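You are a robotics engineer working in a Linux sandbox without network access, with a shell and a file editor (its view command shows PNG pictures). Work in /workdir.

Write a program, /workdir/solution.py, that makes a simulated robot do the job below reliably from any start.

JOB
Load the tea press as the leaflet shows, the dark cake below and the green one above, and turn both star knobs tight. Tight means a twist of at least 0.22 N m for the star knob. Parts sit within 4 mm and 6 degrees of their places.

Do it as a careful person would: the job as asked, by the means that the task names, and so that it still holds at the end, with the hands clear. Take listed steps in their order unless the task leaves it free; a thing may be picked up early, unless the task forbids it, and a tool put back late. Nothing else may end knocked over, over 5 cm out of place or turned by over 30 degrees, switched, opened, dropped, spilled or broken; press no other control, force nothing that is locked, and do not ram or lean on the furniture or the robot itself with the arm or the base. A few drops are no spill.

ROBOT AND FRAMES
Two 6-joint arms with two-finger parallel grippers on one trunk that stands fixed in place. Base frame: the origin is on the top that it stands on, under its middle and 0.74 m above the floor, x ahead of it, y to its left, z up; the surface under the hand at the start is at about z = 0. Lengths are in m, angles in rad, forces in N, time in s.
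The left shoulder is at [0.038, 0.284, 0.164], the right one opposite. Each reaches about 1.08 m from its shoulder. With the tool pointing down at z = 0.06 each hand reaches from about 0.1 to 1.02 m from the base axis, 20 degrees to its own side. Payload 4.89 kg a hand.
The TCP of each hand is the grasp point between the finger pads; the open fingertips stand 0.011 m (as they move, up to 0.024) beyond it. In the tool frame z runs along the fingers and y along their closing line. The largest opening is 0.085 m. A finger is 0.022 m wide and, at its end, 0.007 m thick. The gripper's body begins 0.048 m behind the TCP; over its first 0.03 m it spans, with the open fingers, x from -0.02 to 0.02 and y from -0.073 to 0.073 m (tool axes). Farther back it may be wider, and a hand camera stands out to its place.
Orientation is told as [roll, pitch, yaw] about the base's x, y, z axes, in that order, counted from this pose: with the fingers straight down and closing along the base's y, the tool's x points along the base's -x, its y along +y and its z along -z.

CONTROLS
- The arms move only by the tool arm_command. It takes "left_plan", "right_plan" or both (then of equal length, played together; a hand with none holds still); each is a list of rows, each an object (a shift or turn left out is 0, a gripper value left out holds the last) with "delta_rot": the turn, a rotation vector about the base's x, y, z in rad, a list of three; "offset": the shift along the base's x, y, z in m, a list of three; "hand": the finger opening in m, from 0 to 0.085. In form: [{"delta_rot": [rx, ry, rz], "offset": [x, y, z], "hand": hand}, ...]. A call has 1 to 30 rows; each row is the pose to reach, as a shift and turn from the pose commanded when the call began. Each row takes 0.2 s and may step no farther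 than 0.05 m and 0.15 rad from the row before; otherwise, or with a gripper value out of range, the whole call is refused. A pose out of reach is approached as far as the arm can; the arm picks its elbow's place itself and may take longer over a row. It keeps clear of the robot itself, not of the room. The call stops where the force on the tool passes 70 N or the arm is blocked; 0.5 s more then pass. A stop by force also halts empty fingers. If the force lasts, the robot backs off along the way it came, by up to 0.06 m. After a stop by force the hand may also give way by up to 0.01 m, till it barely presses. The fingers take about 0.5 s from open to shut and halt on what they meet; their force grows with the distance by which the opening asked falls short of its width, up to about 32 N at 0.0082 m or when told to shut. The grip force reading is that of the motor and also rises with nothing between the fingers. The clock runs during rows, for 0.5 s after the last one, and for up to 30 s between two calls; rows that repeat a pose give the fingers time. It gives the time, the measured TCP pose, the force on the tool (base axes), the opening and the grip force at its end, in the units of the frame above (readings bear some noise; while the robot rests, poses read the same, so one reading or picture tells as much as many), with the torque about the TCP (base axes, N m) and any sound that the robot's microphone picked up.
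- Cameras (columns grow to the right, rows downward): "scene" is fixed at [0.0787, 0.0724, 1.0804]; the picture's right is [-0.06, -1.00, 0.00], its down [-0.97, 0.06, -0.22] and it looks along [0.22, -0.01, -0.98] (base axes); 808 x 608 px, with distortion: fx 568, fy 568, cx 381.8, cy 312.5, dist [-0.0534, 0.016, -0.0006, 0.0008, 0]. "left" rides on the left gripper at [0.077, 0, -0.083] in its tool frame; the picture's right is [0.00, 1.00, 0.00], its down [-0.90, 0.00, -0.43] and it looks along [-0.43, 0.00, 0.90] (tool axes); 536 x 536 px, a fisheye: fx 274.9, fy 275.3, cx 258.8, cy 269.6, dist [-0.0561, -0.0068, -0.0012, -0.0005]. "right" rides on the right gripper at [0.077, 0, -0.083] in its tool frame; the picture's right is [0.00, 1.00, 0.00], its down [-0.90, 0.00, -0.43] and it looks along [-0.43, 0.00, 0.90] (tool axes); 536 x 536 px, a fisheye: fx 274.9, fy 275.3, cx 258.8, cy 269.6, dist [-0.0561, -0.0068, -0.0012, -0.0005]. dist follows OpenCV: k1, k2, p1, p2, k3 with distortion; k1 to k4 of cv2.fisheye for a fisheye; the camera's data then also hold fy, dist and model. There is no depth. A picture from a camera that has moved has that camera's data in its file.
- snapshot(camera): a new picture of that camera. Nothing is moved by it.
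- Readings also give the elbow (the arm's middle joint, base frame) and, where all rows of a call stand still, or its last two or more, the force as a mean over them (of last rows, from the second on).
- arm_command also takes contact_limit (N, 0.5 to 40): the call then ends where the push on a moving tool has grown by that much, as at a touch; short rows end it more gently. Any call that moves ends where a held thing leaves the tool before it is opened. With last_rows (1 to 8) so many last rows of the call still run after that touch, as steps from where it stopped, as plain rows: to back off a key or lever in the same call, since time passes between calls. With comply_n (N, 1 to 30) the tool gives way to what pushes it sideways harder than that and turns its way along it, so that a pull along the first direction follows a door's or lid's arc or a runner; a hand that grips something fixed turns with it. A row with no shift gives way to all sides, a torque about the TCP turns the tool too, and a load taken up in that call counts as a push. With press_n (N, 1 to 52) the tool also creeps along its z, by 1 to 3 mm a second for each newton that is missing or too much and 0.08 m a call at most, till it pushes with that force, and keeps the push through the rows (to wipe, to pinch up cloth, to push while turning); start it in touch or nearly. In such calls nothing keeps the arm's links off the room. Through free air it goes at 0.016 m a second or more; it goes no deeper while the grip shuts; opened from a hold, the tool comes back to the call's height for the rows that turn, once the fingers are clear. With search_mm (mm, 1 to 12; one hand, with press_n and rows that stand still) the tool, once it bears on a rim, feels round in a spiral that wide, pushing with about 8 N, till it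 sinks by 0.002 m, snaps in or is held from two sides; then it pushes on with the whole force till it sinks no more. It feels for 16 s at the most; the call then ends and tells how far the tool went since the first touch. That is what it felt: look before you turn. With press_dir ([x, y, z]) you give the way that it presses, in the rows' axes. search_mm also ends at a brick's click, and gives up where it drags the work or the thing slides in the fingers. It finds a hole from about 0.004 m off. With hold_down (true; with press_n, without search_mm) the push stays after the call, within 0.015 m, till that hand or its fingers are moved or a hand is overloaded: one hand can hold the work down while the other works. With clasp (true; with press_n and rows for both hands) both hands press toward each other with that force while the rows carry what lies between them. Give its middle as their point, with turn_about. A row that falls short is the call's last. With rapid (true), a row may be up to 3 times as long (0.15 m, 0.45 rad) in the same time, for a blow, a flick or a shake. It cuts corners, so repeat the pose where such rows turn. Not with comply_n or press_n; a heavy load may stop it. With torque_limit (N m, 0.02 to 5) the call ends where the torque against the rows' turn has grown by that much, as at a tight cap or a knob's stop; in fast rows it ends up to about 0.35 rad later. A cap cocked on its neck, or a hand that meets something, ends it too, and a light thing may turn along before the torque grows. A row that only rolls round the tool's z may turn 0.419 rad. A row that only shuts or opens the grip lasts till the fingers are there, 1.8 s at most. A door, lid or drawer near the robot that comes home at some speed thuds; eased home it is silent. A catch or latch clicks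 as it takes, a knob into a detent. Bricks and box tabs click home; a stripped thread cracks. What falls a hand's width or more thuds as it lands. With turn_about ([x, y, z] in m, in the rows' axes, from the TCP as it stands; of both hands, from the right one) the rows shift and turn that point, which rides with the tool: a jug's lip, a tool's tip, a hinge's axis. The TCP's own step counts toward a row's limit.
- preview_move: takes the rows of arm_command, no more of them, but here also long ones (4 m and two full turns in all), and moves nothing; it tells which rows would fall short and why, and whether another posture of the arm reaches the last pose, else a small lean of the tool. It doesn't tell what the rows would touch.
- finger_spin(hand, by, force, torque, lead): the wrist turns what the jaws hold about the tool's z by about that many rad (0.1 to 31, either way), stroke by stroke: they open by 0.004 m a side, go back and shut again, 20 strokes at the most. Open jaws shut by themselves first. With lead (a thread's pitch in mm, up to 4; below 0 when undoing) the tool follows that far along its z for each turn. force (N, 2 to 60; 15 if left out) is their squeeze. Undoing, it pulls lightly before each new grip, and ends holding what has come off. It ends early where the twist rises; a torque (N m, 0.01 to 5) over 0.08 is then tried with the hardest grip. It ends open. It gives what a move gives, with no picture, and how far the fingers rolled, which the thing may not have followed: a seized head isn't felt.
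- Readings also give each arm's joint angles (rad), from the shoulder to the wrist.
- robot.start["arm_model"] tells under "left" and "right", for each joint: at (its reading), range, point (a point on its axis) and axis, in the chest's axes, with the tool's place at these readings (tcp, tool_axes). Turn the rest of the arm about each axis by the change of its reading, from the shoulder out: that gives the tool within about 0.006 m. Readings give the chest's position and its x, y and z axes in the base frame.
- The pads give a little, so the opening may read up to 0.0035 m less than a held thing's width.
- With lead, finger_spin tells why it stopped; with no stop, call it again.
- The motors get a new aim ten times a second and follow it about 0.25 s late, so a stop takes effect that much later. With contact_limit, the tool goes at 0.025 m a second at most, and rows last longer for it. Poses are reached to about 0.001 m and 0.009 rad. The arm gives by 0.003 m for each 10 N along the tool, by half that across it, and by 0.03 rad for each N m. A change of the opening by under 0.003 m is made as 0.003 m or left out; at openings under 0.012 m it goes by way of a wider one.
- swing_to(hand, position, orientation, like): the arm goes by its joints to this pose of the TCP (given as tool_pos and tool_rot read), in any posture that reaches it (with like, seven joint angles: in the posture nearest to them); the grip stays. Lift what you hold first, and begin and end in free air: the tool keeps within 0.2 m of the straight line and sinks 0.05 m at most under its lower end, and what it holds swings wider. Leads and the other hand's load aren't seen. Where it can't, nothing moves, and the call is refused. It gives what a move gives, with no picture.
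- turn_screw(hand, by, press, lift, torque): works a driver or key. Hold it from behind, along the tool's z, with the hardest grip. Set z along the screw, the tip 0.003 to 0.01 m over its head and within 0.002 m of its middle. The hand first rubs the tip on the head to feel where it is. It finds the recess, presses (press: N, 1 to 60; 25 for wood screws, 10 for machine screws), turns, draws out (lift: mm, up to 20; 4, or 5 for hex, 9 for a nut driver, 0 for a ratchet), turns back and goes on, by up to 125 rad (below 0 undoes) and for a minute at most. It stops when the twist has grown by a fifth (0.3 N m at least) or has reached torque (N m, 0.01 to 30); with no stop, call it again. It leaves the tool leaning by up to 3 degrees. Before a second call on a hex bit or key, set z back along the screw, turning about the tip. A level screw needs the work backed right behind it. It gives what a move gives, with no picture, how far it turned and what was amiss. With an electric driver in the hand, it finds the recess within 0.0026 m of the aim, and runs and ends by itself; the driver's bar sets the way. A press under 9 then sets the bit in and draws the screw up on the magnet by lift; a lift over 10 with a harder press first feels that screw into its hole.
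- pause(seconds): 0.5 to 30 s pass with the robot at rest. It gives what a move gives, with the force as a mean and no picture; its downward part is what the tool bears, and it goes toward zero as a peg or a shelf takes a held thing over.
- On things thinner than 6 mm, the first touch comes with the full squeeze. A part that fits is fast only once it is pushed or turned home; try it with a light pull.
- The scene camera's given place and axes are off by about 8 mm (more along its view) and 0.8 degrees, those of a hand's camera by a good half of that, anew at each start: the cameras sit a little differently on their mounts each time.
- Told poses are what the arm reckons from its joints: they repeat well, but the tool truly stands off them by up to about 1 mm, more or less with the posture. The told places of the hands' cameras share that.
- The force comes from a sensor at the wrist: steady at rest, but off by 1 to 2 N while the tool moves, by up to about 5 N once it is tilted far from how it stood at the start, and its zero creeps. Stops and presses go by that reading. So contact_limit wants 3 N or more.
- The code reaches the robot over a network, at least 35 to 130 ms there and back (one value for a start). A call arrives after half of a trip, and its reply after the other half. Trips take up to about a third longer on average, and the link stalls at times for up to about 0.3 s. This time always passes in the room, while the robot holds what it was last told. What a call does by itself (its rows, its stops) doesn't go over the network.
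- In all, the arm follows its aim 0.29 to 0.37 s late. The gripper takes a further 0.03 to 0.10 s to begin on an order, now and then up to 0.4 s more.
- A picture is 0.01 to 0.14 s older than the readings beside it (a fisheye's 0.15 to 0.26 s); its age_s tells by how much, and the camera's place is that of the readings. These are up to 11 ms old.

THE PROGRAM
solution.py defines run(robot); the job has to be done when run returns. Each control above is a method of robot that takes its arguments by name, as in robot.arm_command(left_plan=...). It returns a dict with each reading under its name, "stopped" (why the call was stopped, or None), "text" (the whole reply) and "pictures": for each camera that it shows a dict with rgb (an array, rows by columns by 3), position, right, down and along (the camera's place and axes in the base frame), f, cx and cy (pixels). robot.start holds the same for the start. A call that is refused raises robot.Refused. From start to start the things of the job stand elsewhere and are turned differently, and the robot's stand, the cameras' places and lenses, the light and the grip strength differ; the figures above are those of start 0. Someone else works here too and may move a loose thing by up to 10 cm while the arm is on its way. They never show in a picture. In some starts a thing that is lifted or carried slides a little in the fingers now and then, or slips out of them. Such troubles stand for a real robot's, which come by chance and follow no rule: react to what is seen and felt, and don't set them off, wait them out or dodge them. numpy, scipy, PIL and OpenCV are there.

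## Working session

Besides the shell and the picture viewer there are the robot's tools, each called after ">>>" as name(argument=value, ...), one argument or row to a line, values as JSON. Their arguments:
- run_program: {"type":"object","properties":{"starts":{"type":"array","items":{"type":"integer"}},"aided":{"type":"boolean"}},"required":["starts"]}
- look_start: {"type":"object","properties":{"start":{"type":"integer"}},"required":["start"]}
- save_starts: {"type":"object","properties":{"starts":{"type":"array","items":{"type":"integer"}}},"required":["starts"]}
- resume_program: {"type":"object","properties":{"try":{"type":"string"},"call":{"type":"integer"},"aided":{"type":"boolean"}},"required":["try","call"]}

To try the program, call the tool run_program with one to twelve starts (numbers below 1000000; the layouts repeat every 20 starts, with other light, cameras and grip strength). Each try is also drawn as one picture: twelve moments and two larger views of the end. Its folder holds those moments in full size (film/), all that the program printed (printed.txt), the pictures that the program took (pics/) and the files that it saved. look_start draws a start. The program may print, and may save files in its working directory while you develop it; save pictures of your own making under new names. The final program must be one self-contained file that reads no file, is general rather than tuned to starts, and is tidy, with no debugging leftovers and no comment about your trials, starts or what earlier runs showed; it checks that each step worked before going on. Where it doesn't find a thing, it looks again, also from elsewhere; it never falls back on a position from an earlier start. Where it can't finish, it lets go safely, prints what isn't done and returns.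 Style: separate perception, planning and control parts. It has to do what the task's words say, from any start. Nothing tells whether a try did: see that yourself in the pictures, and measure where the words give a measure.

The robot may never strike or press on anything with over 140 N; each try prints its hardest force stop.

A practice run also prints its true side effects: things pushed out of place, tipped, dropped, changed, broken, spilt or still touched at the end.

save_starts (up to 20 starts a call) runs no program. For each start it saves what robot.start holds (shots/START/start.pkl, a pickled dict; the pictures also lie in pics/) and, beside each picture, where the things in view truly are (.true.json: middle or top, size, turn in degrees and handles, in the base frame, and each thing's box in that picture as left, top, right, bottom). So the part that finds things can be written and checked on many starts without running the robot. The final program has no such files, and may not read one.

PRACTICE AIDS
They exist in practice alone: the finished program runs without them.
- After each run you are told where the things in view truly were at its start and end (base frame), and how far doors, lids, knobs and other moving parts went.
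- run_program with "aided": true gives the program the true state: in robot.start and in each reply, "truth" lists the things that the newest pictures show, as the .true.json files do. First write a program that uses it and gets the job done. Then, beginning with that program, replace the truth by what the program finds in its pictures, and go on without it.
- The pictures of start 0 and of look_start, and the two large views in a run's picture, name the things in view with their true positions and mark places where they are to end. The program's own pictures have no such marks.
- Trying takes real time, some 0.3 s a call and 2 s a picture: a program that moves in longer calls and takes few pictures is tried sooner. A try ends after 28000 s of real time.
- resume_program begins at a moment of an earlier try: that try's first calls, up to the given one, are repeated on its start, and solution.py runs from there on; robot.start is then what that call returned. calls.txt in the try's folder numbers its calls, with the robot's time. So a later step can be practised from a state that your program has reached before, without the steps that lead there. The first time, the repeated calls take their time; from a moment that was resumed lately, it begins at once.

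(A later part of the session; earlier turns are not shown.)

View /workdir/dev/a.png

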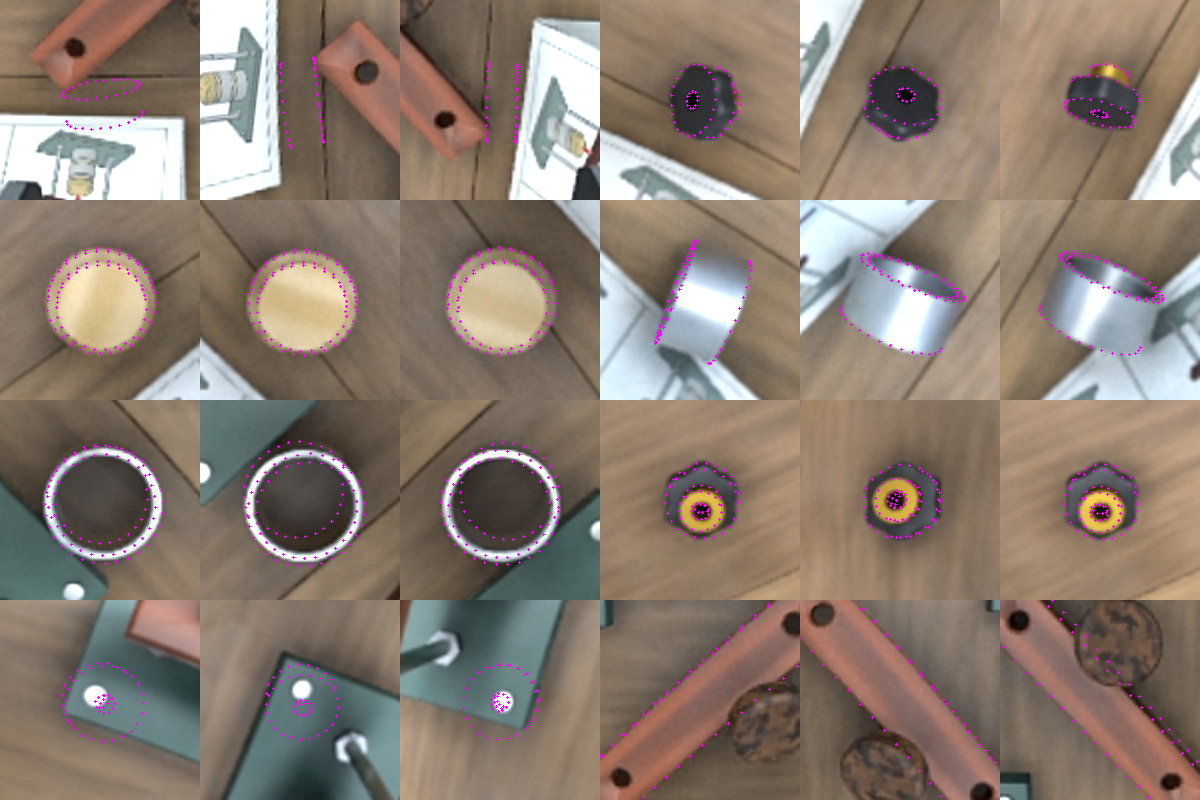

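```bash
cd /workdir; ls; wc -l src/*.py dev/*.py; cat mk.sh; cat src/a_things.py
```

```text
dev
mk.sh
pics
runs
shots
solution.py
src
start0
   212 src/a_things.py
   514 src/b_perception.py
   272 src/c_planning.py
   149 src/d_control.py
   439 src/e_job.py
  1408 src/prod.py
    47 dev/calib_geo.py
    24 dev/cam.py
    47 dev/drop.py
     5 dev/ed.py
    46 dev/eng.py
    14 dev/ev.py
   149 dev/explib.py
    77 dev/harness.py
    28 dev/lib.py
    24 dev/lib0.py
    16 dev/rough.py
     5 dev/sheet.py
     4 dev/sheet_all.py
     5 dev/short.py
     8 dev/t1.py
    17 dev/t10.py
    11 dev/t11.py
    18 dev/t12.py
    20 dev/t13.py
    16 dev/t2.py
    28 dev/t3.py
    35 dev/t4.py
    20 dev/t5.py
    12 dev/t6.py
    17 dev/t7.py
    20 dev/t8.py
    24 dev/t9.py
  3731 total
#!/bin/sh
cat src/a_things.py src/b_perception.py src/c_planning.py src/d_control.py src/e_job.py > src/prod.py
if [ "$1" = final ]; then cp src/prod.py solution.py; else cat src/prod.py dev/harness.py $2 > solution.py; fi
python3 -m pyflakes src/prod.py 2>/dev/null; python3 -c "import ast;ast.parse(open('solution.py').read())"
"""Load the tea press as its leaflet shows and turn both star knobs tight.

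The file has five parts: the things of the job, perception, planning, control,
and the job itself.  Lengths are in m, angles in rad, forces in N.

A pose is an array (x, y, z, yaw, pitch, spin): a turn about z, then about the
new y, then about the new z.  The pose of a part is that of the middle of its
foot.  In a hand's frame x points away from its camera, y along the closing
line and z up the gripper.
"""

import copy
from collections import namedtuple
from dataclasses import dataclass

import cv2
import numpy as np
from scipy.optimize import least_squares
from scipy.spatial.transform import Rotation

X, Y, Z, YAW, PITCH, SPIN = range(6)
UP = np.array([0.0, 0.0, 1.0])


class Failure(Exception):
    """A step of the job could not be done."""


def pose_of(x=0.0, y=0.0, z=0.0, yaw=0.0, pitch=0.0, spin=0.0):
    return np.array([x, y, z, yaw, pitch, spin], float)


def axes_of(poses):
    """The rotation matrix of a pose, or those of a stack of poses."""
    return Rotation.from_euler("ZYZ", np.asarray(poses)[..., 3:]).as_matrix()


def to_outer(poses, points):
    """Points given in the frame of a pose (or of several), in the frame around it."""
    return points @ np.swapaxes(axes_of(poses), -1, -2) + np.asarray(poses)[..., None, :3]


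def to_inner(pose, points):
    return (points - pose[:3]) @ axes_of(pose)


def heading(angle):
    return np.array([np.cos(angle), np.sin(angle)])


def wrap(angle, period=2 * np.pi):
    return (angle + period / 2) % period - period / 2


def gap(a, b):
    """The level distance between two places."""
    return float(np.hypot(a[0] - b[0], a[1] - b[1]))


# ---------------------------------------------------------------------------
# The things of the job
# ---------------------------------------------------------------------------

# An edge is a row (point, level normal, slope, change).  A camera sees it while it
# lies behind the edge by less than slope times its height above it.  The change,
# where it is known, is that of red, green and blue along the normal.
TOP, FOOT = 1e3, 0.0
ANY_CHANGE = (0.0, 0.0, 0.0)


def round_edge(radius, z, slope=TOP, centre=(0.0, 0.0), count=48, wave=0.0, change=ANY_CHANGE):
    """A level circle; with a wave, a rosette of six lobes; with a negative radius, facing inward."""
    angle = np.arange(count) * 2 * np.pi / count
    reach = radius * (1 + wave * np.cos(6 * angle))
    normal = angle + np.arctan(6 * radius * wave * np.sin(6 * angle) / reach)
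    flat = np.zeros(count)
    return np.column_stack([reach[:, None] * heading(angle).T + centre, flat + z,
                            heading(normal).T, flat, flat + slope, np.tile(change, (count, 1))])


def box_edge(half_x, half_y, z, slope=TOP, counts=(20, 8), change=ANY_CHANGE):
    """A level rectangle without its corners."""
    rows = []
    for side in (-1, 1):
        rows += [(t * half_x, side * half_y, z, 0, side, 0, slope, *change)
                 for t in np.linspace(-0.9, 0.9, counts[0])]
        rows += [(side * half_x, t * half_y, z, side, 0, 0, slope, *change)
                 for t in np.linspace(-0.8, 0.8, counts[1])]
    return np.array(rows, float)


# A colour is a tint (log brightness, redness and blueness against the table's) and how much that varies.
Colour = namedtuple("Colour", "tint blur")
TABLE = Colour((0.0, 0.0, 0.0), (0.5, 0.08, 0.08))
TEAL = Colour((-0.1, -0.38, 0.18), (0.6, 0.12, 0.14))
BRASS = Colour((0.4, 0.0, -0.75), (0.6, 0.14, 0.28))
STEEL = Colour((0.5, -0.15, 0.18), (0.35, 0.08, 0.09))
BROWN = Colour((-0.25, 0.03, 0.08), (0.17, 0.08, 0.07))
GREEN = Colour((0.05, -0.31, -0.20), (0.4, 0.12, 0.13))
BEECH = Colour((0.62, -0.03, -0.10), (0.28, 0.08, 0.10))
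RED = Colour((0.0, 0.24, 0.05), (0.4, 0.13, 0.10))
BLACK = Colour((-0.4, -0.19, 0.23), (0.4, 0.09, 0.10))

# A drum is a slice of a part between two heights and two distances from its spine.
Drum = namedtuple("Drum", "inner outer bottom top colour")


@dataclass(frozen=True, eq=False)
class Kind:
    """What a part is like."""
    name: str
    length: float
    width: float        # across the jaws
    tip: float          # how high above its foot the fingertips take it
    face: tuple         # inner and outer half width of its top face
    drums: tuple        # from the foot up
    edges: np.ndarray   # those that show while it stands upright
    sided: bool = False     # whether its top differs from its foot

    @property
    def height(self):
        return self.drums[-1].top

    @property
    def colour(self):
        return self.drums[-1].colour

    @property
    def waist(self):
        """The height of the middle of its widest drum."""
        drum = max(self.drums, key=lambda drum: (drum.outer, drum.top - drum.bottom))
        return (drum.bottom + drum.top) / 2

    def off_spine(self, points):
        """How far points of its own frame are from its axis, or from the middle line of a long part."""
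        if self.length < 2 * self.width:
            return np.hypot(points[..., X], points[..., Y])
        return np.maximum(np.abs(points[..., X]) - (self.length - self.width) / 2, np.abs(points[..., Y]))


ROD_OFFSET, ROD_RADIUS, ROD_TOP = 0.065, 0.005, 0.150
PLATE_HALF, PLATE_TOP = (0.100, 0.055), 0.016
BOSS_RADIUS, BOSS_TOP = 0.0229, 0.024
SCREW_PLACE, SCREW_RADIUS, SCREW_TOP = (0.086, 0.040), 0.00515, 0.0192
THREAD_PITCH = 0.0015
LEAFLET_HALF, LEAFLET_TOP, LEAFLET_LEAN, LEAFLET_DEPTH = 0.21, 0.265, 0.15, 0.195

RING = Kind("mould ring", 0.058, 0.058, 0.010, (0.025, 0.029), (Drum(0.025, 0.029, 0, 0.030, STEEL),),
            np.vstack([round_edge(0.029, 0.030), round_edge(0.025, 0.030)]))
DARK_CAKE = Kind("dark tea cake", 0.0465, 0.0465, 0.006, (0.0, 0.021), (Drum(0, 0.023, 0, 0.017, BROWN),),
                 np.vstack([round_edge(-0.0232, 0.015, FOOT, change=(1.0, -2.5, 0.5)),
                            round_edge(0.0232, 0.002, FOOT, change=(-1.0, 2.5, -0.5))]))
GREEN_CAKE = Kind("green tea cake", 0.0465, 0.0465, 0.006, (0.0, 0.021), (Drum(0, 0.023, 0, 0.017, GREEN),),
                  np.vstack([round_edge(0.0232, 0.0155), round_edge(0.0232, 0.0015, FOOT)]))
PLUNGER = Kind("plunger", 0.058, 0.058, 0.0075, (0.0, 0.0235),
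               (Drum(0, 0.0235, 0, 0.008, BEECH), Drum(0, 0.029, 0.008, 0.016, BEECH),
                Drum(0, 0.0235, 0.016, 0.024, BEECH)),
               np.vstack([round_edge(0.0235, 0.0222), round_edge(0.029, 0.016, 0.7), round_edge(0.029, 0.008, FOOT)]))
CAP = Kind("pressure cap", 0.058, 0.058, 0.004, (0.0, 0.024),
           (Drum(0.025, 0.029, 0, 0.006, BRASS), Drum(0, 0.029, 0.006, 0.017, BRASS),
            Drum(0, 0.024, 0.017, 0.022, BRASS)),
           np.vstack([round_edge(0.024, 0.022), round_edge(0.029, 0.017, 1.0), round_edge(0.029, 0.0, FOOT)]),
           sided=True)
BAR = Kind("yoke bar", 0.180, 0.034, 0.004, (0.0, 0.017), (Drum(0, 0.017, 0, 0.018, RED),),
           np.vstack([box_edge(0.090, 0.017, 0.018), box_edge(0.090, 0.017, 0.0, FOOT)]
                     + [round_edge(0.0065, 0.018, centre=(side * ROD_OFFSET, 0), count=16) for side in (-1, 1)]))
KNOB = Kind("star knob", 0.041, 0.040, 0.006, (0.005, 0.018),
            (Drum(0.0045, 0.0105, 0, 0.011, BRASS), Drum(0.0045, 0.019, 0.011, 0.024, BLACK)),
            np.vstack([round_edge(0.0187, 0.0235, wave=0.09, count=60),
                       round_edge(0.0187, 0.011, FOOT, wave=0.09, count=60),
                       round_edge(0.0047, 0.024, wave=0.09, count=24)]),
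            sided=True)
CAKES = (DARK_CAKE, GREEN_CAKE)
KINDS = (RING, DARK_CAKE, GREEN_CAKE, PLUNGER, CAP, BAR, KNOB)


@dataclass(eq=False)
class Part:
    """A part as it was last seen."""
    kind: Kind
    pose: np.ndarray
    trust: float = 1.0

    @property
    def middle(self):
        return to_outer(self.pose, self.kind.waist * UP[None])[0]

    @property
    def upright(self):
        """Whether it stands the right way up on the bare table."""
        return not self.pose[Z] and not self.pose[PITCH]


@dataclass(frozen=True)
class Layer:
    """A step of the leaflet: a part, and the heights of its foot as it goes in."""
    kind: Kind
    entry: float        # where it begins to enter what lies below
    release: float      # where the hand can take it no lower
    seat: float         # where it ends


LAYERS = (
    Layer(RING, 0.024, 0.016, 0.016),
    Layer(DARK_CAKE, 0.046, 0.040, 0.024),
    Layer(PLUNGER, 0.046, 0.041, 0.041),
    Layer(RING, 0.065, 0.057, 0.057),
    Layer(GREEN_CAKE, 0.087, 0.081, 0.065),
    Layer(PLUNGER, 0.087, 0.082, 0.082),
    Layer(CAP, 0.106, 0.100, 0.100),
    Layer(BAR, ROD_TOP, 0.122, 0.122),
)
```

```bash
cd /workdir; cat src/b_perception.py
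```

```text
# ---------------------------------------------------------------------------
# Perception
# ---------------------------------------------------------------------------

WORK_AREA = ((-0.10, 0.80), (-0.62, 0.62))


class View:
    """A picture together with the place of its camera."""

    def __init__(self, picture, correction=np.zeros(6), table=None):
        self.lens = picture
        self.rgb = np.asarray(picture["rgb"], np.float32)
        axes = np.array([picture[key] for key in ("right", "down", "along")], float).T
        self.told = np.array(picture["position"], float), Rotation.from_matrix(axes).as_matrix()
        self.correct(correction)
        self.slopes = {}
        self.table = self.table_colour() if table is None else table

    def correct(self, correction):
        """Shift and turn the camera, in its own axes, off its told place."""
        position, axes = self.told
        self.position = position + axes @ correction[:3]
        self.axes = axes @ Rotation.from_rotvec(correction[3:]).as_matrix()

    def inside(self, position, axes):
        """The same view, told in another frame."""
        other = copy.copy(self)
        other.position, other.axes = (self.position - position) @ axes, axes.T @ self.axes
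        return other

    def project(self, points, precision=np.float32):
        lens, k = self.lens, self.lens["dist"]
        x, y, z = np.moveaxis((points - self.position) @ self.axes, -1, 0)
        radius = np.hypot(x, y) + 1e-12
        angle = np.arctan2(radius, z)
        if lens["model"] == "fisheye":
            t = np.minimum(angle, 1.5) ** 2
            scale = angle * (1 + t * (k[0] + t * (k[1] + t * (k[2] + t * k[3])))) / radius
        else:
            tangent = np.tan(np.minimum(angle, 1.2))
            t = np.minimum(tangent, 1.2) ** 2
            scale = tangent * (1 + t * (k[0] + t * (k[1] + t * k[4]))) / radius
        return np.stack([lens["cx"] + lens["f"] * x * scale,
                         lens["cy"] + lens["fy"] * y * scale], -1).astype(precision)

    def shows(self, points, border=2):
        pixels, size = self.project(points), np.array(self.rgb.shape[1::-1])
        return np.all((pixels > border) & (pixels < size - 1 - border), -1)

    def colours(self, points):
        return sample(self.rgb, self.project(points))

    def table_colour(self):
        """The commonest colour of the work area: the white balance of this camera."""
        grid = level_grid((0.05, 0.45), (-0.45, 0.45), 0.0, 0.01)
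        colours = self.colours(grid)[self.shows(grid)]
        warm = colours[(colours[:, 0] > 1.15 * colours[:, 2]) & (colours[:, 0] > 30)]
        return np.median(warm if len(warm) > 100 else self.rgb.reshape(-1, 3), 0)

    def tints(self, points):
        """Log brightness, redness and blueness of points, against the table's."""
        return self.tints_of(self.colours(points))

    def tints_of(self, colours):
        red, green, blue = np.moveaxis(np.log((colours + 3) / (self.table + 3)), -1, 0)
        return np.stack([(red + green + blue) / 3, red - green, blue - green], -1)

    def slope(self, blur):
        """The picture's colour gradient along its columns and its rows."""
        if blur not in self.slopes:
            smooth = cv2.GaussianBlur(self.rgb, (0, 0), blur)
            self.slopes[blur] = [cv2.Sobel(smooth, -1, *order, scale=blur / 8)
                                 for order in ((1, 0), (0, 1))]
        return self.slopes[blur]


def sample(image, pixels):
    return cv2.remap(image, pixels[..., 0], pixels[..., 1], cv2.INTER_LINEAR)


def level_grid(x_range, y_range, z, step):
    x, y = np.meshgrid(np.arange(*x_range, step), np.arange(*y_range, step), indexing="ij")
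    return np.stack([x, y, np.full_like(x, z)], -1)


def likeness(tints, colour, lenience=1.0):
    """How much tints are like a colour, from 0 to 1; lenience widens the range of brightness."""
    off = (tints - colour.tint) / colour.blur / (lenience, 1, 1)
    return np.exp(-0.5 * np.sum(off ** 2, -1)).astype(np.float32)


def peaks(score, count, floor, spacing):
    """The indices of the best places of a map, no two of them close together."""
    score, found = score.copy(), []
    while len(found) < count and score.max() > floor:
        row, column = np.unravel_index(score.argmax(), score.shape)
        found.append((row, column))
        cv2.circle(score, (int(column), int(row)), spacing, floor, -1)
    return found


# -- Fitting a known outline to a picture

def edge_strength(view, points, tangents, blur, change=np.zeros(3)):
    """How much the picture changes across edges: in the given way, or in any way more than along them."""
    pixels = view.project(points)
    along = view.project(points + 1e-3 * tangents) - pixels
    along /= np.linalg.norm(along, axis=-1, keepdims=True) + 1e-9
    by_column, by_row = (sample(slope, pixels) for slope in view.slope(blur))
    across = by_row * along[..., :1] - by_column * along[..., 1:]
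    length = by_column * along[..., :1] + by_row * along[..., 1:]
    excess = np.linalg.norm(across, axis=-1) - np.linalg.norm(length, axis=-1)
    return np.where(change.any(-1), np.sum(across * change * 100 / view.table, -1), excess).clip(0)


def visible_edges(view, edges, pose):
    sight = to_inner(pose, view.position) - edges[:, :3]
    facing = np.sum(sight * edges[:, 3:6], 1) + edges[:, 6] * sight[:, 2] > 0
    return edges[facing & view.shows(to_outer(pose, edges[:, :3]))]


def outline_strength(view, edges, poses, blur):
    tangents = np.cross(UP, edges[:, 3:6]) @ np.swapaxes(axes_of(poses), -1, -2)
    return edge_strength(view, to_outer(poses, edges[:, :3]), tangents, blur, edges[:, 7:])


def outline_score(view, edges, poses, blur=0.8):
    return np.log1p(outline_strength(view, edges, poses, blur) / 1.5).mean(1)


def scan_outline(view, edges, start, axis, shifts):
    """The best of the poses that lie off start along one axis."""
    poses = start + np.outer(shifts, np.eye(6)[axis])
    return poses[outline_score(view, visible_edges(view, edges, start), poses, 1.0).argmax()]


def fit_outline(view, edges, start, spans):
    """The pose, about within spans of start, at which the edges lie best on the picture's.

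    Each round draws new poses like the best of the round before.  Also returns
    the share of the edges that the picture shows in the end.
    """
    chance = np.random.default_rng(0)
    free = np.count_nonzero(spans)
    count, kept = 12 * free ** 2, 4 * free
    pose = np.array(start, float)
    poses = pose + chance.uniform(-1, 1, (6 * count, 6)) * spans
    pixel = np.linalg.norm(view.position - pose[:3]) / view.lens["f"]
    spread = np.max(spans[:3]) / pixel / 4
    for _ in range(5 * free):
        seen = visible_edges(view, edges, pose)
        if len(seen) < 0.25 * len(edges):
            return pose, 0.0
        blur = next((blur for blur in (0.8, 1.3, 2.0) if spread < 1.2 * blur), 3.0)
        poses[0] = pose
        score = outline_score(view, seen, poses, blur)
        best = poses[np.argsort(-score)[:kept]]
        pose = best[0]
        pixels = view.project(to_outer(best, seen[:, :3]))
        spread = np.median(np.linalg.norm(pixels - pixels[0], axis=-1))
        if spread < 0.1:
            break
        poses = pose + chance.normal(size=(count, kept)) @ (best - pose) / np.sqrt(kept)
        poses = poses.clip(start - 1.5 * spans, start + 1.5 * spans)
    return pose, float(np.mean(outline_strength(view, seen, pose[None], 0.8) > 2.0))


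# -- The press, which also serves to calibrate the hands' cameras

def find_press(views):
    """The rough pose of the empty press: a teal plate round a yellow boss."""
    step = 0.004
    grid = level_grid(*WORK_AREA, PLATE_TOP, step)
    patch = level_grid((-0.12, 0.122), (-0.12, 0.122), 0.0, step)
    radius = np.linalg.norm(patch, axis=-1)
    best = 0.1, None
    for view in views:
        tints = view.tints(grid)
        teal = likeness(tints, TEAL) * view.shows(grid)
        yellow = average(likeness(tints, BRASS, 1.3), radius < 0.02)
        for yaw in np.radians(np.arange(0, 180, 10)):
            beyond = np.max(np.abs(to_inner(pose_of(yaw=yaw), patch)[..., :2]) - PLATE_HALF, -1)
            plate = average(teal, (beyond < 0) & (radius > 0.026))
            score = (plate - average(teal, (beyond > 0) & (beyond < 0.015))) * np.sqrt(yellow.clip(0))
            if score.max() > best[0]:
                best = score.max(), pose_of(*grid.reshape(-1, 3)[score.argmax(), :2], yaw=yaw)
    return best[1]


def average(image, mask):
    return cv2.filter2D(image.astype(np.float32), -1, mask.astype(np.float32) / mask.sum(),
                        borderType=cv2.BORDER_CONSTANT)


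def press_edges(camera):
    """The edges of the empty press as seen from camera."""
    plate = box_edge(*PLATE_HALF, PLATE_TOP, counts=(24, 14), change=(1.0, -0.5, -0.5))
    plate[np.sum((camera - plate[:, :3]) * plate[:, 3:6], 1) > 0, Z] = 0.0
    screws = [round_edge(SCREW_RADIUS, SCREW_TOP, centre=np.multiply(SCREW_PLACE, corner), count=16,
                         change=(-0.4, -0.3, -0.3)) for corner in ((1, 1), (1, -1), (-1, 1), (-1, -1))]
    return np.vstack([plate, round_edge(BOSS_RADIUS, BOSS_TOP, count=64, change=(-0.5, -0.5, 0.3))] + screws)


def nearest_edges(view, edges, pose, reach):
    """Where the picture shows each edge within reach pixels, and the edge's normal there."""
    pixels = view.project(to_outer(pose, edges[:, :3]))
    along = view.project(to_outer(pose, edges[:, :3] + 1e-3 * np.cross(UP, edges[:, 3:6]))) - pixels
    normals = along[:, ::-1] * (-1, 1) / np.linalg.norm(along, axis=1, keepdims=True)
    shifts = np.arange(-reach, reach + 0.01, 0.1)
    probes = (pixels[:, None] + shifts[:, None] * normals[:, None]).astype(np.float32)
    change = sum(np.sum(sample(slope, probes) * edges[:, None, 7:], -1) * normals[:, axis, None]
                 for axis, slope in enumerate(view.slope(0.8)))
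    smooth = cv2.GaussianBlur(change, (0, 0), 5.0, sigmaY=0.01)
    return pixels + shifts[smooth.argmax(1), None] * normals, normals


def calibrate(views, press, correction):
    """Fit the pose of the press and the mounting error of the camera that took the views.

    Also returns the median misfit in pixels.
    """
    free = [X, Y, YAW]
    press, guess = press.copy(), np.r_[press[free], correction]
    models = [press_edges(to_inner(press, view.position)) for view in views]

    def adopt(values):
        press[free] = values[:3]
        for view in views:
            view.correct(values[3:])

    def misfit(values):
        adopt(values)
        rows = [np.sum((view.project(to_outer(press, edges[:, :3]), float) - pixels) * normals, 1)
                for view, edges, (pixels, normals) in zip(views, models, found)]
        return np.concatenate(rows + [values[3:6] / 0.01, values[6:] / 0.02])

    for reach in (18, 12, 7, 4, 2, 2):
        adopt(guess)
        found = [nearest_edges(view, edges, press, reach) for view, edges in zip(views, models)]
        guess = least_squares(misfit, guess, loss="cauchy", f_scale=reach / 5, x_scale=1e-3, max_nfev=12).x
    error = float(np.median(np.abs(misfit(guess))))
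    return press, guess[3:], error


# -- The leaflet on its stand

def find_leaflet(views):
    """The pose of the leaflet: the middle of its foot line, with x pointing behind it."""
    rim = np.array([(a, b) for a in np.linspace(-1, 1, 9) for b in (0, 1)]
                   + [(a, b) for a in (-1, 1) for b in np.linspace(0.1, 0.9, 6)])
    size = np.array([[0, LEAFLET_HALF, 0], [LEAFLET_LEAN, 0, LEAFLET_TOP]])
    inward = np.where(np.abs(rim - (0, 0.5)) == (1, 0.5), np.sign((0, 0.5) - rim), 0)
    inward = inward @ (size / np.linalg.norm(size, axis=1, keepdims=True))
    papers = []
    for view in views:
        tints = np.log((view.rgb + 3) / (view.table + 3))
        papers.append(((tints.min(-1) > 0.3) & (tints[..., 2] > tints[..., 0])).astype(np.float32))
    pose, spans = pose_of(0.5), np.array([0.3, 0.4, 0, 0.6, 0, 0])
    for count, margin in ((21, 0.025), (9, 0.012), (9, 0.006), (9, 0.004)):
        axes = [np.linspace(-span, span, count) if span else [0.0] for span in spans]
        poses = pose + np.stack(np.meshgrid(*axes), -1).reshape(-1, 6)
        score = 0
        for view, paper in zip(views, papers):
            inner, outer = (sample(paper, view.project(to_outer(poses, rim @ size + side * margin * inward)))
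                            for side in (1, -1))
            score = score + np.mean(inner * (1 - outer), 1)
        pose, spans = poses[score.argmax()], spans * 3 / (count - 1)
    return pose if score.max() > 0.4 else None


# -- Loose parts

def face_masks(kind, yaw, step):
    """The top face of a part on a small map, and what lies round it."""
    half = step * np.ceil((kind.length / 2 + 0.02) / step)
    patch = to_inner(pose_of(yaw=yaw), level_grid((-half, half + step / 2), (-half, half + step / 2), 0.0, step))
    off = kind.off_spine(patch)
    inner, outer = kind.face
    around = (off > kind.width / 2 + 0.008) & (off < kind.width / 2 + 0.018)
    return (off >= inner) & (off <= outer), around | (off < inner - 0.005)


def spot_parts(view, area, floor):
    """Places whose colour and size suit a part that stands at the height floor."""
    step, level = 0.002, floor + 0.02
    grid = level_grid(*area, level, step)
    sight = grid - view.position
    valid = view.shows(grid) & (np.hypot(sight[..., 0], sight[..., 1]) < -1.6 * sight[..., 2])
    tints = view.tints(grid).astype(np.float32)
    table = valid * likeness(tints, TABLE)
    shade = [cv2.GaussianBlur(cv2.resize(image, None, fx=0.25, fy=0.25, interpolation=cv2.INTER_AREA), (0, 0), 5)
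             for image in (table * tints[..., 0], table + 1e-3)]
    tints[..., 0] -= cv2.resize(shade[0] / shade[1], tints.shape[1::-1])
    for kind in KINDS:
        smooth = tints if kind is RING else cv2.GaussianBlur(tints, (0, 0), 1.5)
        like = likeness(smooth, kind.colour) * valid
        yaws = np.radians(np.arange(0, 180, 7.5)) if kind is BAR else [0.0]
        scores = np.array([average(like, face) - average(like, around)
                           for face, around in (face_masks(kind, yaw, step) for yaw in yaws)])
        for cell in peaks(scores.max(0), 5, 0.15, int(0.6 * kind.length / step)):
            top = view.position + sight[cell] * (floor + kind.height - view.position[2]) / sight[cell][2]
            yield kind, pose_of(top[0], top[1], floor, yaws[scores[:, cell[0], cell[1]].argmax()])


def colour_match(view, kind, pose, shade=0.0):
    """How well the top face of a part at this pose has the colour of its kind."""
    points = level_grid((-kind.length / 2, kind.length / 2), (-kind.width / 2, kind.width / 2), kind.height, 0.002)
    off = kind.off_spine(points)
    points = points[(off > kind.face[0] + 0.001) & (off < kind.face[1] - 0.001)]
    tint = np.median(view.tints(to_outer(pose, points)[None])[0], 0) - (shade, 0, 0)
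    return float(likeness(tint, kind.colour, 1.5))


def table_round(view, kind, pose):
    """The share of bare table round a part, and the log brightness of that."""
    points = round_edge(kind.width / 2 + 0.02, 0.0)[:, :3]
    points[:, X] += np.sign(points[:, X]) * (kind.length - kind.width) / 2
    tints = view.tints(to_outer(pose, points)[None])[0]
    bare = likeness(tints, TABLE, 2.0) > 0.25
    return bare.mean(), np.median(tints[bare, 0]) if bare.any() else 0.0


def fit_part(view, kind, start, reach):
    """The part of this kind that stands upright within reach of start, with the trust in it."""
    turn = {BAR: 0.1, KNOB: np.pi / 6}.get(kind, 0.0)
    pose, support = fit_outline(view, kind.edges, start, pose_of(reach, reach, yaw=turn))
    bare, shade = (1.0, 0.0) if pose[Z] else table_round(view, kind, pose)
    return Part(kind, pose, support * colour_match(view, kind, pose, shade) ** 0.3 * min(1.0, bare / 0.5))


def find_parts(view, area=WORK_AREA, floor=0.0):
    """All that looks like a part, the most trusted first."""
    parts = [fit_part(view, kind, pose, 0.012) for kind, pose in spot_parts(view, area, floor)]
    return sorted(parts, key=lambda part: -part.trust)


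# -- A part that has fallen and may lie in any way

class Shape:
    """Points on the faces and the edges of a part, told from its middle."""

    def __init__(self, kind):
        self.kind, faces, edges = kind, [], []
        for number, drum in enumerate(kind.drums):
            for off, side in ((drum.outer, 1), (drum.inner, -1))[:1 + bool(drum.inner)]:
                edges += [self.rim(off, z) for z in (drum.bottom, drum.top)]
                for z, span in self.strips(drum.bottom, drum.top):
                    faces += [(*row[:3], *(side * span * row[3:]), number) for row in self.rim(off, z)]
            for off, span in self.strips(drum.inner, drum.outer):
                for z, side in ((drum.bottom, -1), (drum.top, 1)):
                    faces += [(*row[:3], *(side * span * np.linalg.norm(row[3:]) * UP), number)
                              for row in self.rim(off, z)]
        self.faces, self.edges = np.array(faces), np.vstack(edges)

    @staticmethod
    def strips(low, high):
        count = int(np.ceil((high - low) / 0.005))
        return [(low + (k + 0.5) * (high - low) / count, (high - low) / count) for k in range(count)]

    def rim(self, off, z):
        """Points round the spine, each with a normal as long as the stretch that it stands for."""
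        kind = self.kind
        half = (kind.length - kind.width) / 2 + off
        if kind is BAR:
            rows = box_edge(half, off, z - kind.waist, counts=(18, 4))
            return np.column_stack([rows[:, :3], rows[:, 3:6] * (off / 2, half / 9, 0)])
        rows = round_edge(off, z - kind.waist, count=int(8 + 800 * off))
        return np.column_stack([rows[:, :3], rows[:, 3:6] * 2 * np.pi * off / len(rows)])

    def bare(self, rows, sight):
        """Those rows that the part itself does not cover from the direction sight."""
        probes = rows[:, None, :3] + np.arange(0.002, 0.06, 0.002)[:, None] * sight
        off, z = self.kind.off_spine(probes), probes[..., Z] + self.kind.waist
        inside = [(off > drum.inner) & (off < drum.outer) & (z > drum.bottom) & (z < drum.top)
                  for drum in self.kind.drums]
        return rows[~np.any(inside, (0, 2))]


class Hunt:
    """The search for a part of one kind in several views of the same place."""

    def __init__(self, views, kind, distance):
        """distance tells how far points are from all that is known to stand on the table."""
        self.views, self.kind, self.distance = views, kind, distance
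        self.shape = Shape(kind)
        self.maps = [np.dstack([self.odds(view, drum.colour) for drum in kind.drums]) for view in views]

    @staticmethod
    def odds(view, colour):
        """For each pixel, from -1 where it surely has another colour to 1 where it has this one."""
        tints = view.tints_of(cv2.GaussianBlur(view.rgb, (0, 0), 1.5 if colour is BROWN else 0.7))
        like = likeness(tints, colour, 1.5)
        return 2 * like / (like + 0.7 * likeness(tints, TABLE) + 0.05) - 1

    def places(self, area, count):
        """The places within an area where the views agree best on a patch of the right colour."""
        step, radius = 0.005, self.kind.length / 2
        off = np.linalg.norm(level_grid(*[(-radius - 0.02, radius + 0.022)] * 2, 0.0, step), axis=-1)
        grids = np.array([level_grid(*area, z, step) for z in np.arange(0.012, 0.17, 0.012)])
        scores = []
        for grid in grids:
            total, weight = 0, 0.5
            for view, odds in zip(self.views, self.maps):
                sight = grid - view.position
                shown = view.shows(grid) & (np.hypot(sight[..., X], sight[..., Y]) < -1.4 * sight[..., Z])
                like = sample(odds.max(-1), view.project(grid))
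                total = total + shown * (average(like, off < radius) - average(like, off > radius + 0.005))
                weight = weight + shown
            room = self.distance(grid)
            scores.append(total / weight * (room > -0.005) * (np.minimum(room, grid[..., Z]) < 0.035))
        scores = np.array(scores)
        return [grids[(scores[:, row, column].argmax(), row, column)]
                for row, column in peaks(scores.max(0), count, 0.03, int(radius / step))]

    def score(self, middles, turns, blur):
        """How well the views show the part in each of some poses, which are all much like the first."""
        shape, total = self.shape, 0
        for view, odds in zip(self.views, self.maps):
            sights = np.einsum("nij,ni->nj", turns, view.position - middles)
            sights /= np.linalg.norm(sights, axis=1, keepdims=True)
            faces = shape.bare(shape.faces[shape.faces[:, 3:6] @ sights[0] > 0], sights[0])
            like = sample(odds, view.project(faces[:, :3] @ np.swapaxes(turns, 1, 2) + middles[:, None]))
            like = np.atleast_3d(like)[:, np.arange(len(faces)), faces[:, 6].astype(int)]
            total = total + np.sum(like * (sights @ faces[:, 3:6].T).clip(0), 1) / (self.kind.length * self.kind.width)
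            edges = shape.bare(shape.edges, sights[0])
            lengths = np.linalg.norm(edges[:, 3:], axis=1)
            points, tangents = (rows @ np.swapaxes(turns, 1, 2)
                                for rows in (edges[:, :3], np.cross(UP, edges[:, 3:]) / lengths[:, None]))
            strength = np.log1p(edge_strength(view, points + middles[:, None], tangents, blur) / 1.5).clip(0, 1.8)
            total = total + 0.2 * (strength - 0.7) @ lengths / (self.kind.length + self.kind.width)
        points = shape.edges[::2, :3] @ np.swapaxes(turns, 1, 2) + middles[:, None]
        least = np.minimum(self.distance(points), points[..., Z]).min(1)
        return total / len(self.views) - 40 * (np.abs(least) - 0.003).clip(0)

    def climb(self, middle, turn, rounds):
        """Better a pose by drawing new ones like the best; returns its score, its middle and its axes."""
        chance = np.random.default_rng(0)
        spans = np.array([self.kind.length / 6] * 2 + [0.008] + [0.25] * 3)
        changes = chance.normal(size=(200, 6)) * spans
        changes[0] = 0
        for number in range(rounds):
            turns = Rotation.from_rotvec(changes[:, 3:]).as_matrix() @ turn
            scores = self.score(middle + changes[:, :3], turns, (3.0, 2.0, 1.3, 0.8)[min(number // 2, 3)])
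            order = np.argsort(-scores)[:20]
            best = changes[order]
            changes = best[0] + chance.normal(size=(200, 20)) @ (best - best[0]) / np.sqrt(25)
            changes[0] = best[0]
        return scores.max(), middle + best[0, :3], turns[order[0]]

    def find(self, area):
        """The likeliest pose of the part within an area, as a Part, or None."""
        kind = self.kind
        if kind is BAR:
            turns = [(yaw, pitch, roll) for yaw in range(0, 180, 20) for pitch, roll in ((0, 0), (0, 90), (35, 0), (-35, 0))]
            turns = Rotation.from_euler("ZYX", turns, degrees=True).as_matrix()
        else:
            turns = [(yaw, pitch, 0) for pitch in range(0, 181 if kind.sided else 91, 45)
                     for yaw in range(0, 360 if pitch % 180 else 1, 45)]
            turns = Rotation.from_euler("ZYZ", turns, degrees=True).as_matrix()
        fits = sorted((self.climb(place, turn, 2) for place in self.places(area, 2) for turn in turns),
                      key=lambda fit: -fit[0])
        if not fits:
            return None
        score, middle, turn = max((self.climb(middle, turn, 12) for _, middle, turn in fits[:6]), key=lambda fit: fit[0])
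        if turn[Z, Z] < 0 and not kind.sided:
            turn = turn * (1, -1, -1)
        return Part(kind, np.r_[middle - kind.waist * turn[:, Z], Rotation.from_matrix(turn).as_euler("ZYZ")], score)


# -- A part between the jaws; the views and the poses are told in the hand's frame

def fit_grasped_part(view, kind, expected):
    """The part that the jaws have just shut on, while it still stands on the table."""
    slack = pose_of(0.002, 0.0015, spin={BAR: 0.01, KNOB: 0.3}.get(kind, 0.0))
    near, support = fit_outline(view, kind.edges, expected, slack)
    start = scan_outline(view, kind.edges, near, X, np.arange(-kind.length / 3, kind.length / 3, 0.0004))
    far, other = fit_outline(view, kind.edges, start, slack)
    return Part(kind, far, other) if other > support + 0.05 else Part(kind, near, support)


def face_marks(view, part):
    """The clearest edges of the pattern on a part's top face, to be used like its own edges."""
    kind = part.kind
    points = level_grid((-0.02, 0.02), (-0.02, 0.02), kind.height, 0.001).reshape(-1, 3)
    points = points[np.hypot(points[:, 0], points[:, 1]) < kind.face[1] - 0.002]
    normals = np.column_stack([heading(np.arange(8) * np.pi / 8).T, np.zeros(8)])
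    marks = np.array([(*point, *normal, TOP, *ANY_CHANGE) for point in points for normal in normals])
    strength = outline_strength(view, marks, part.pose[None], 0.8).reshape(len(points), -1)
    best = np.argsort(-strength.max(1))[:150]
    return marks[best * len(normals) + strength[best].argmax(1)]


class Grip:
    """How a part looks in the jaws when it is taken, to tell later how far it has slid."""

    def __init__(self, view, part):
        self.kind, self.edges = part.kind, part.kind.edges
        if self.kind in CAKES:
            self.edges = np.vstack([self.edges, face_marks(view, part)])
        self.pose = self.fit(view, part.pose, 0.0015, 0.03)[0]

    def fit(self, view, start, reach, lean):
        turn = {BAR: 0.01, KNOB: 0.1}.get(self.kind, 0.05 * (self.kind in CAKES))
        return fit_outline(view, self.edges, start, pose_of(reach, 0.001, reach, pitch=lean, spin=turn))

    def slide(self, view):
        """The change of the part's pose since it was taken: straight down, unless the picture says otherwise."""
        straight = scan_outline(view, self.edges, self.pose, Z, np.arange(-0.012, 0.002, 0.0002))
        poses = np.array([straight, self.fit(view, straight, 0.008, 0.25)[0]])
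        scores = outline_score(view, visible_edges(view, self.edges, straight), poses) * (1.2, 1.0)
        return poses[scores.argmax()] - self.pose
```

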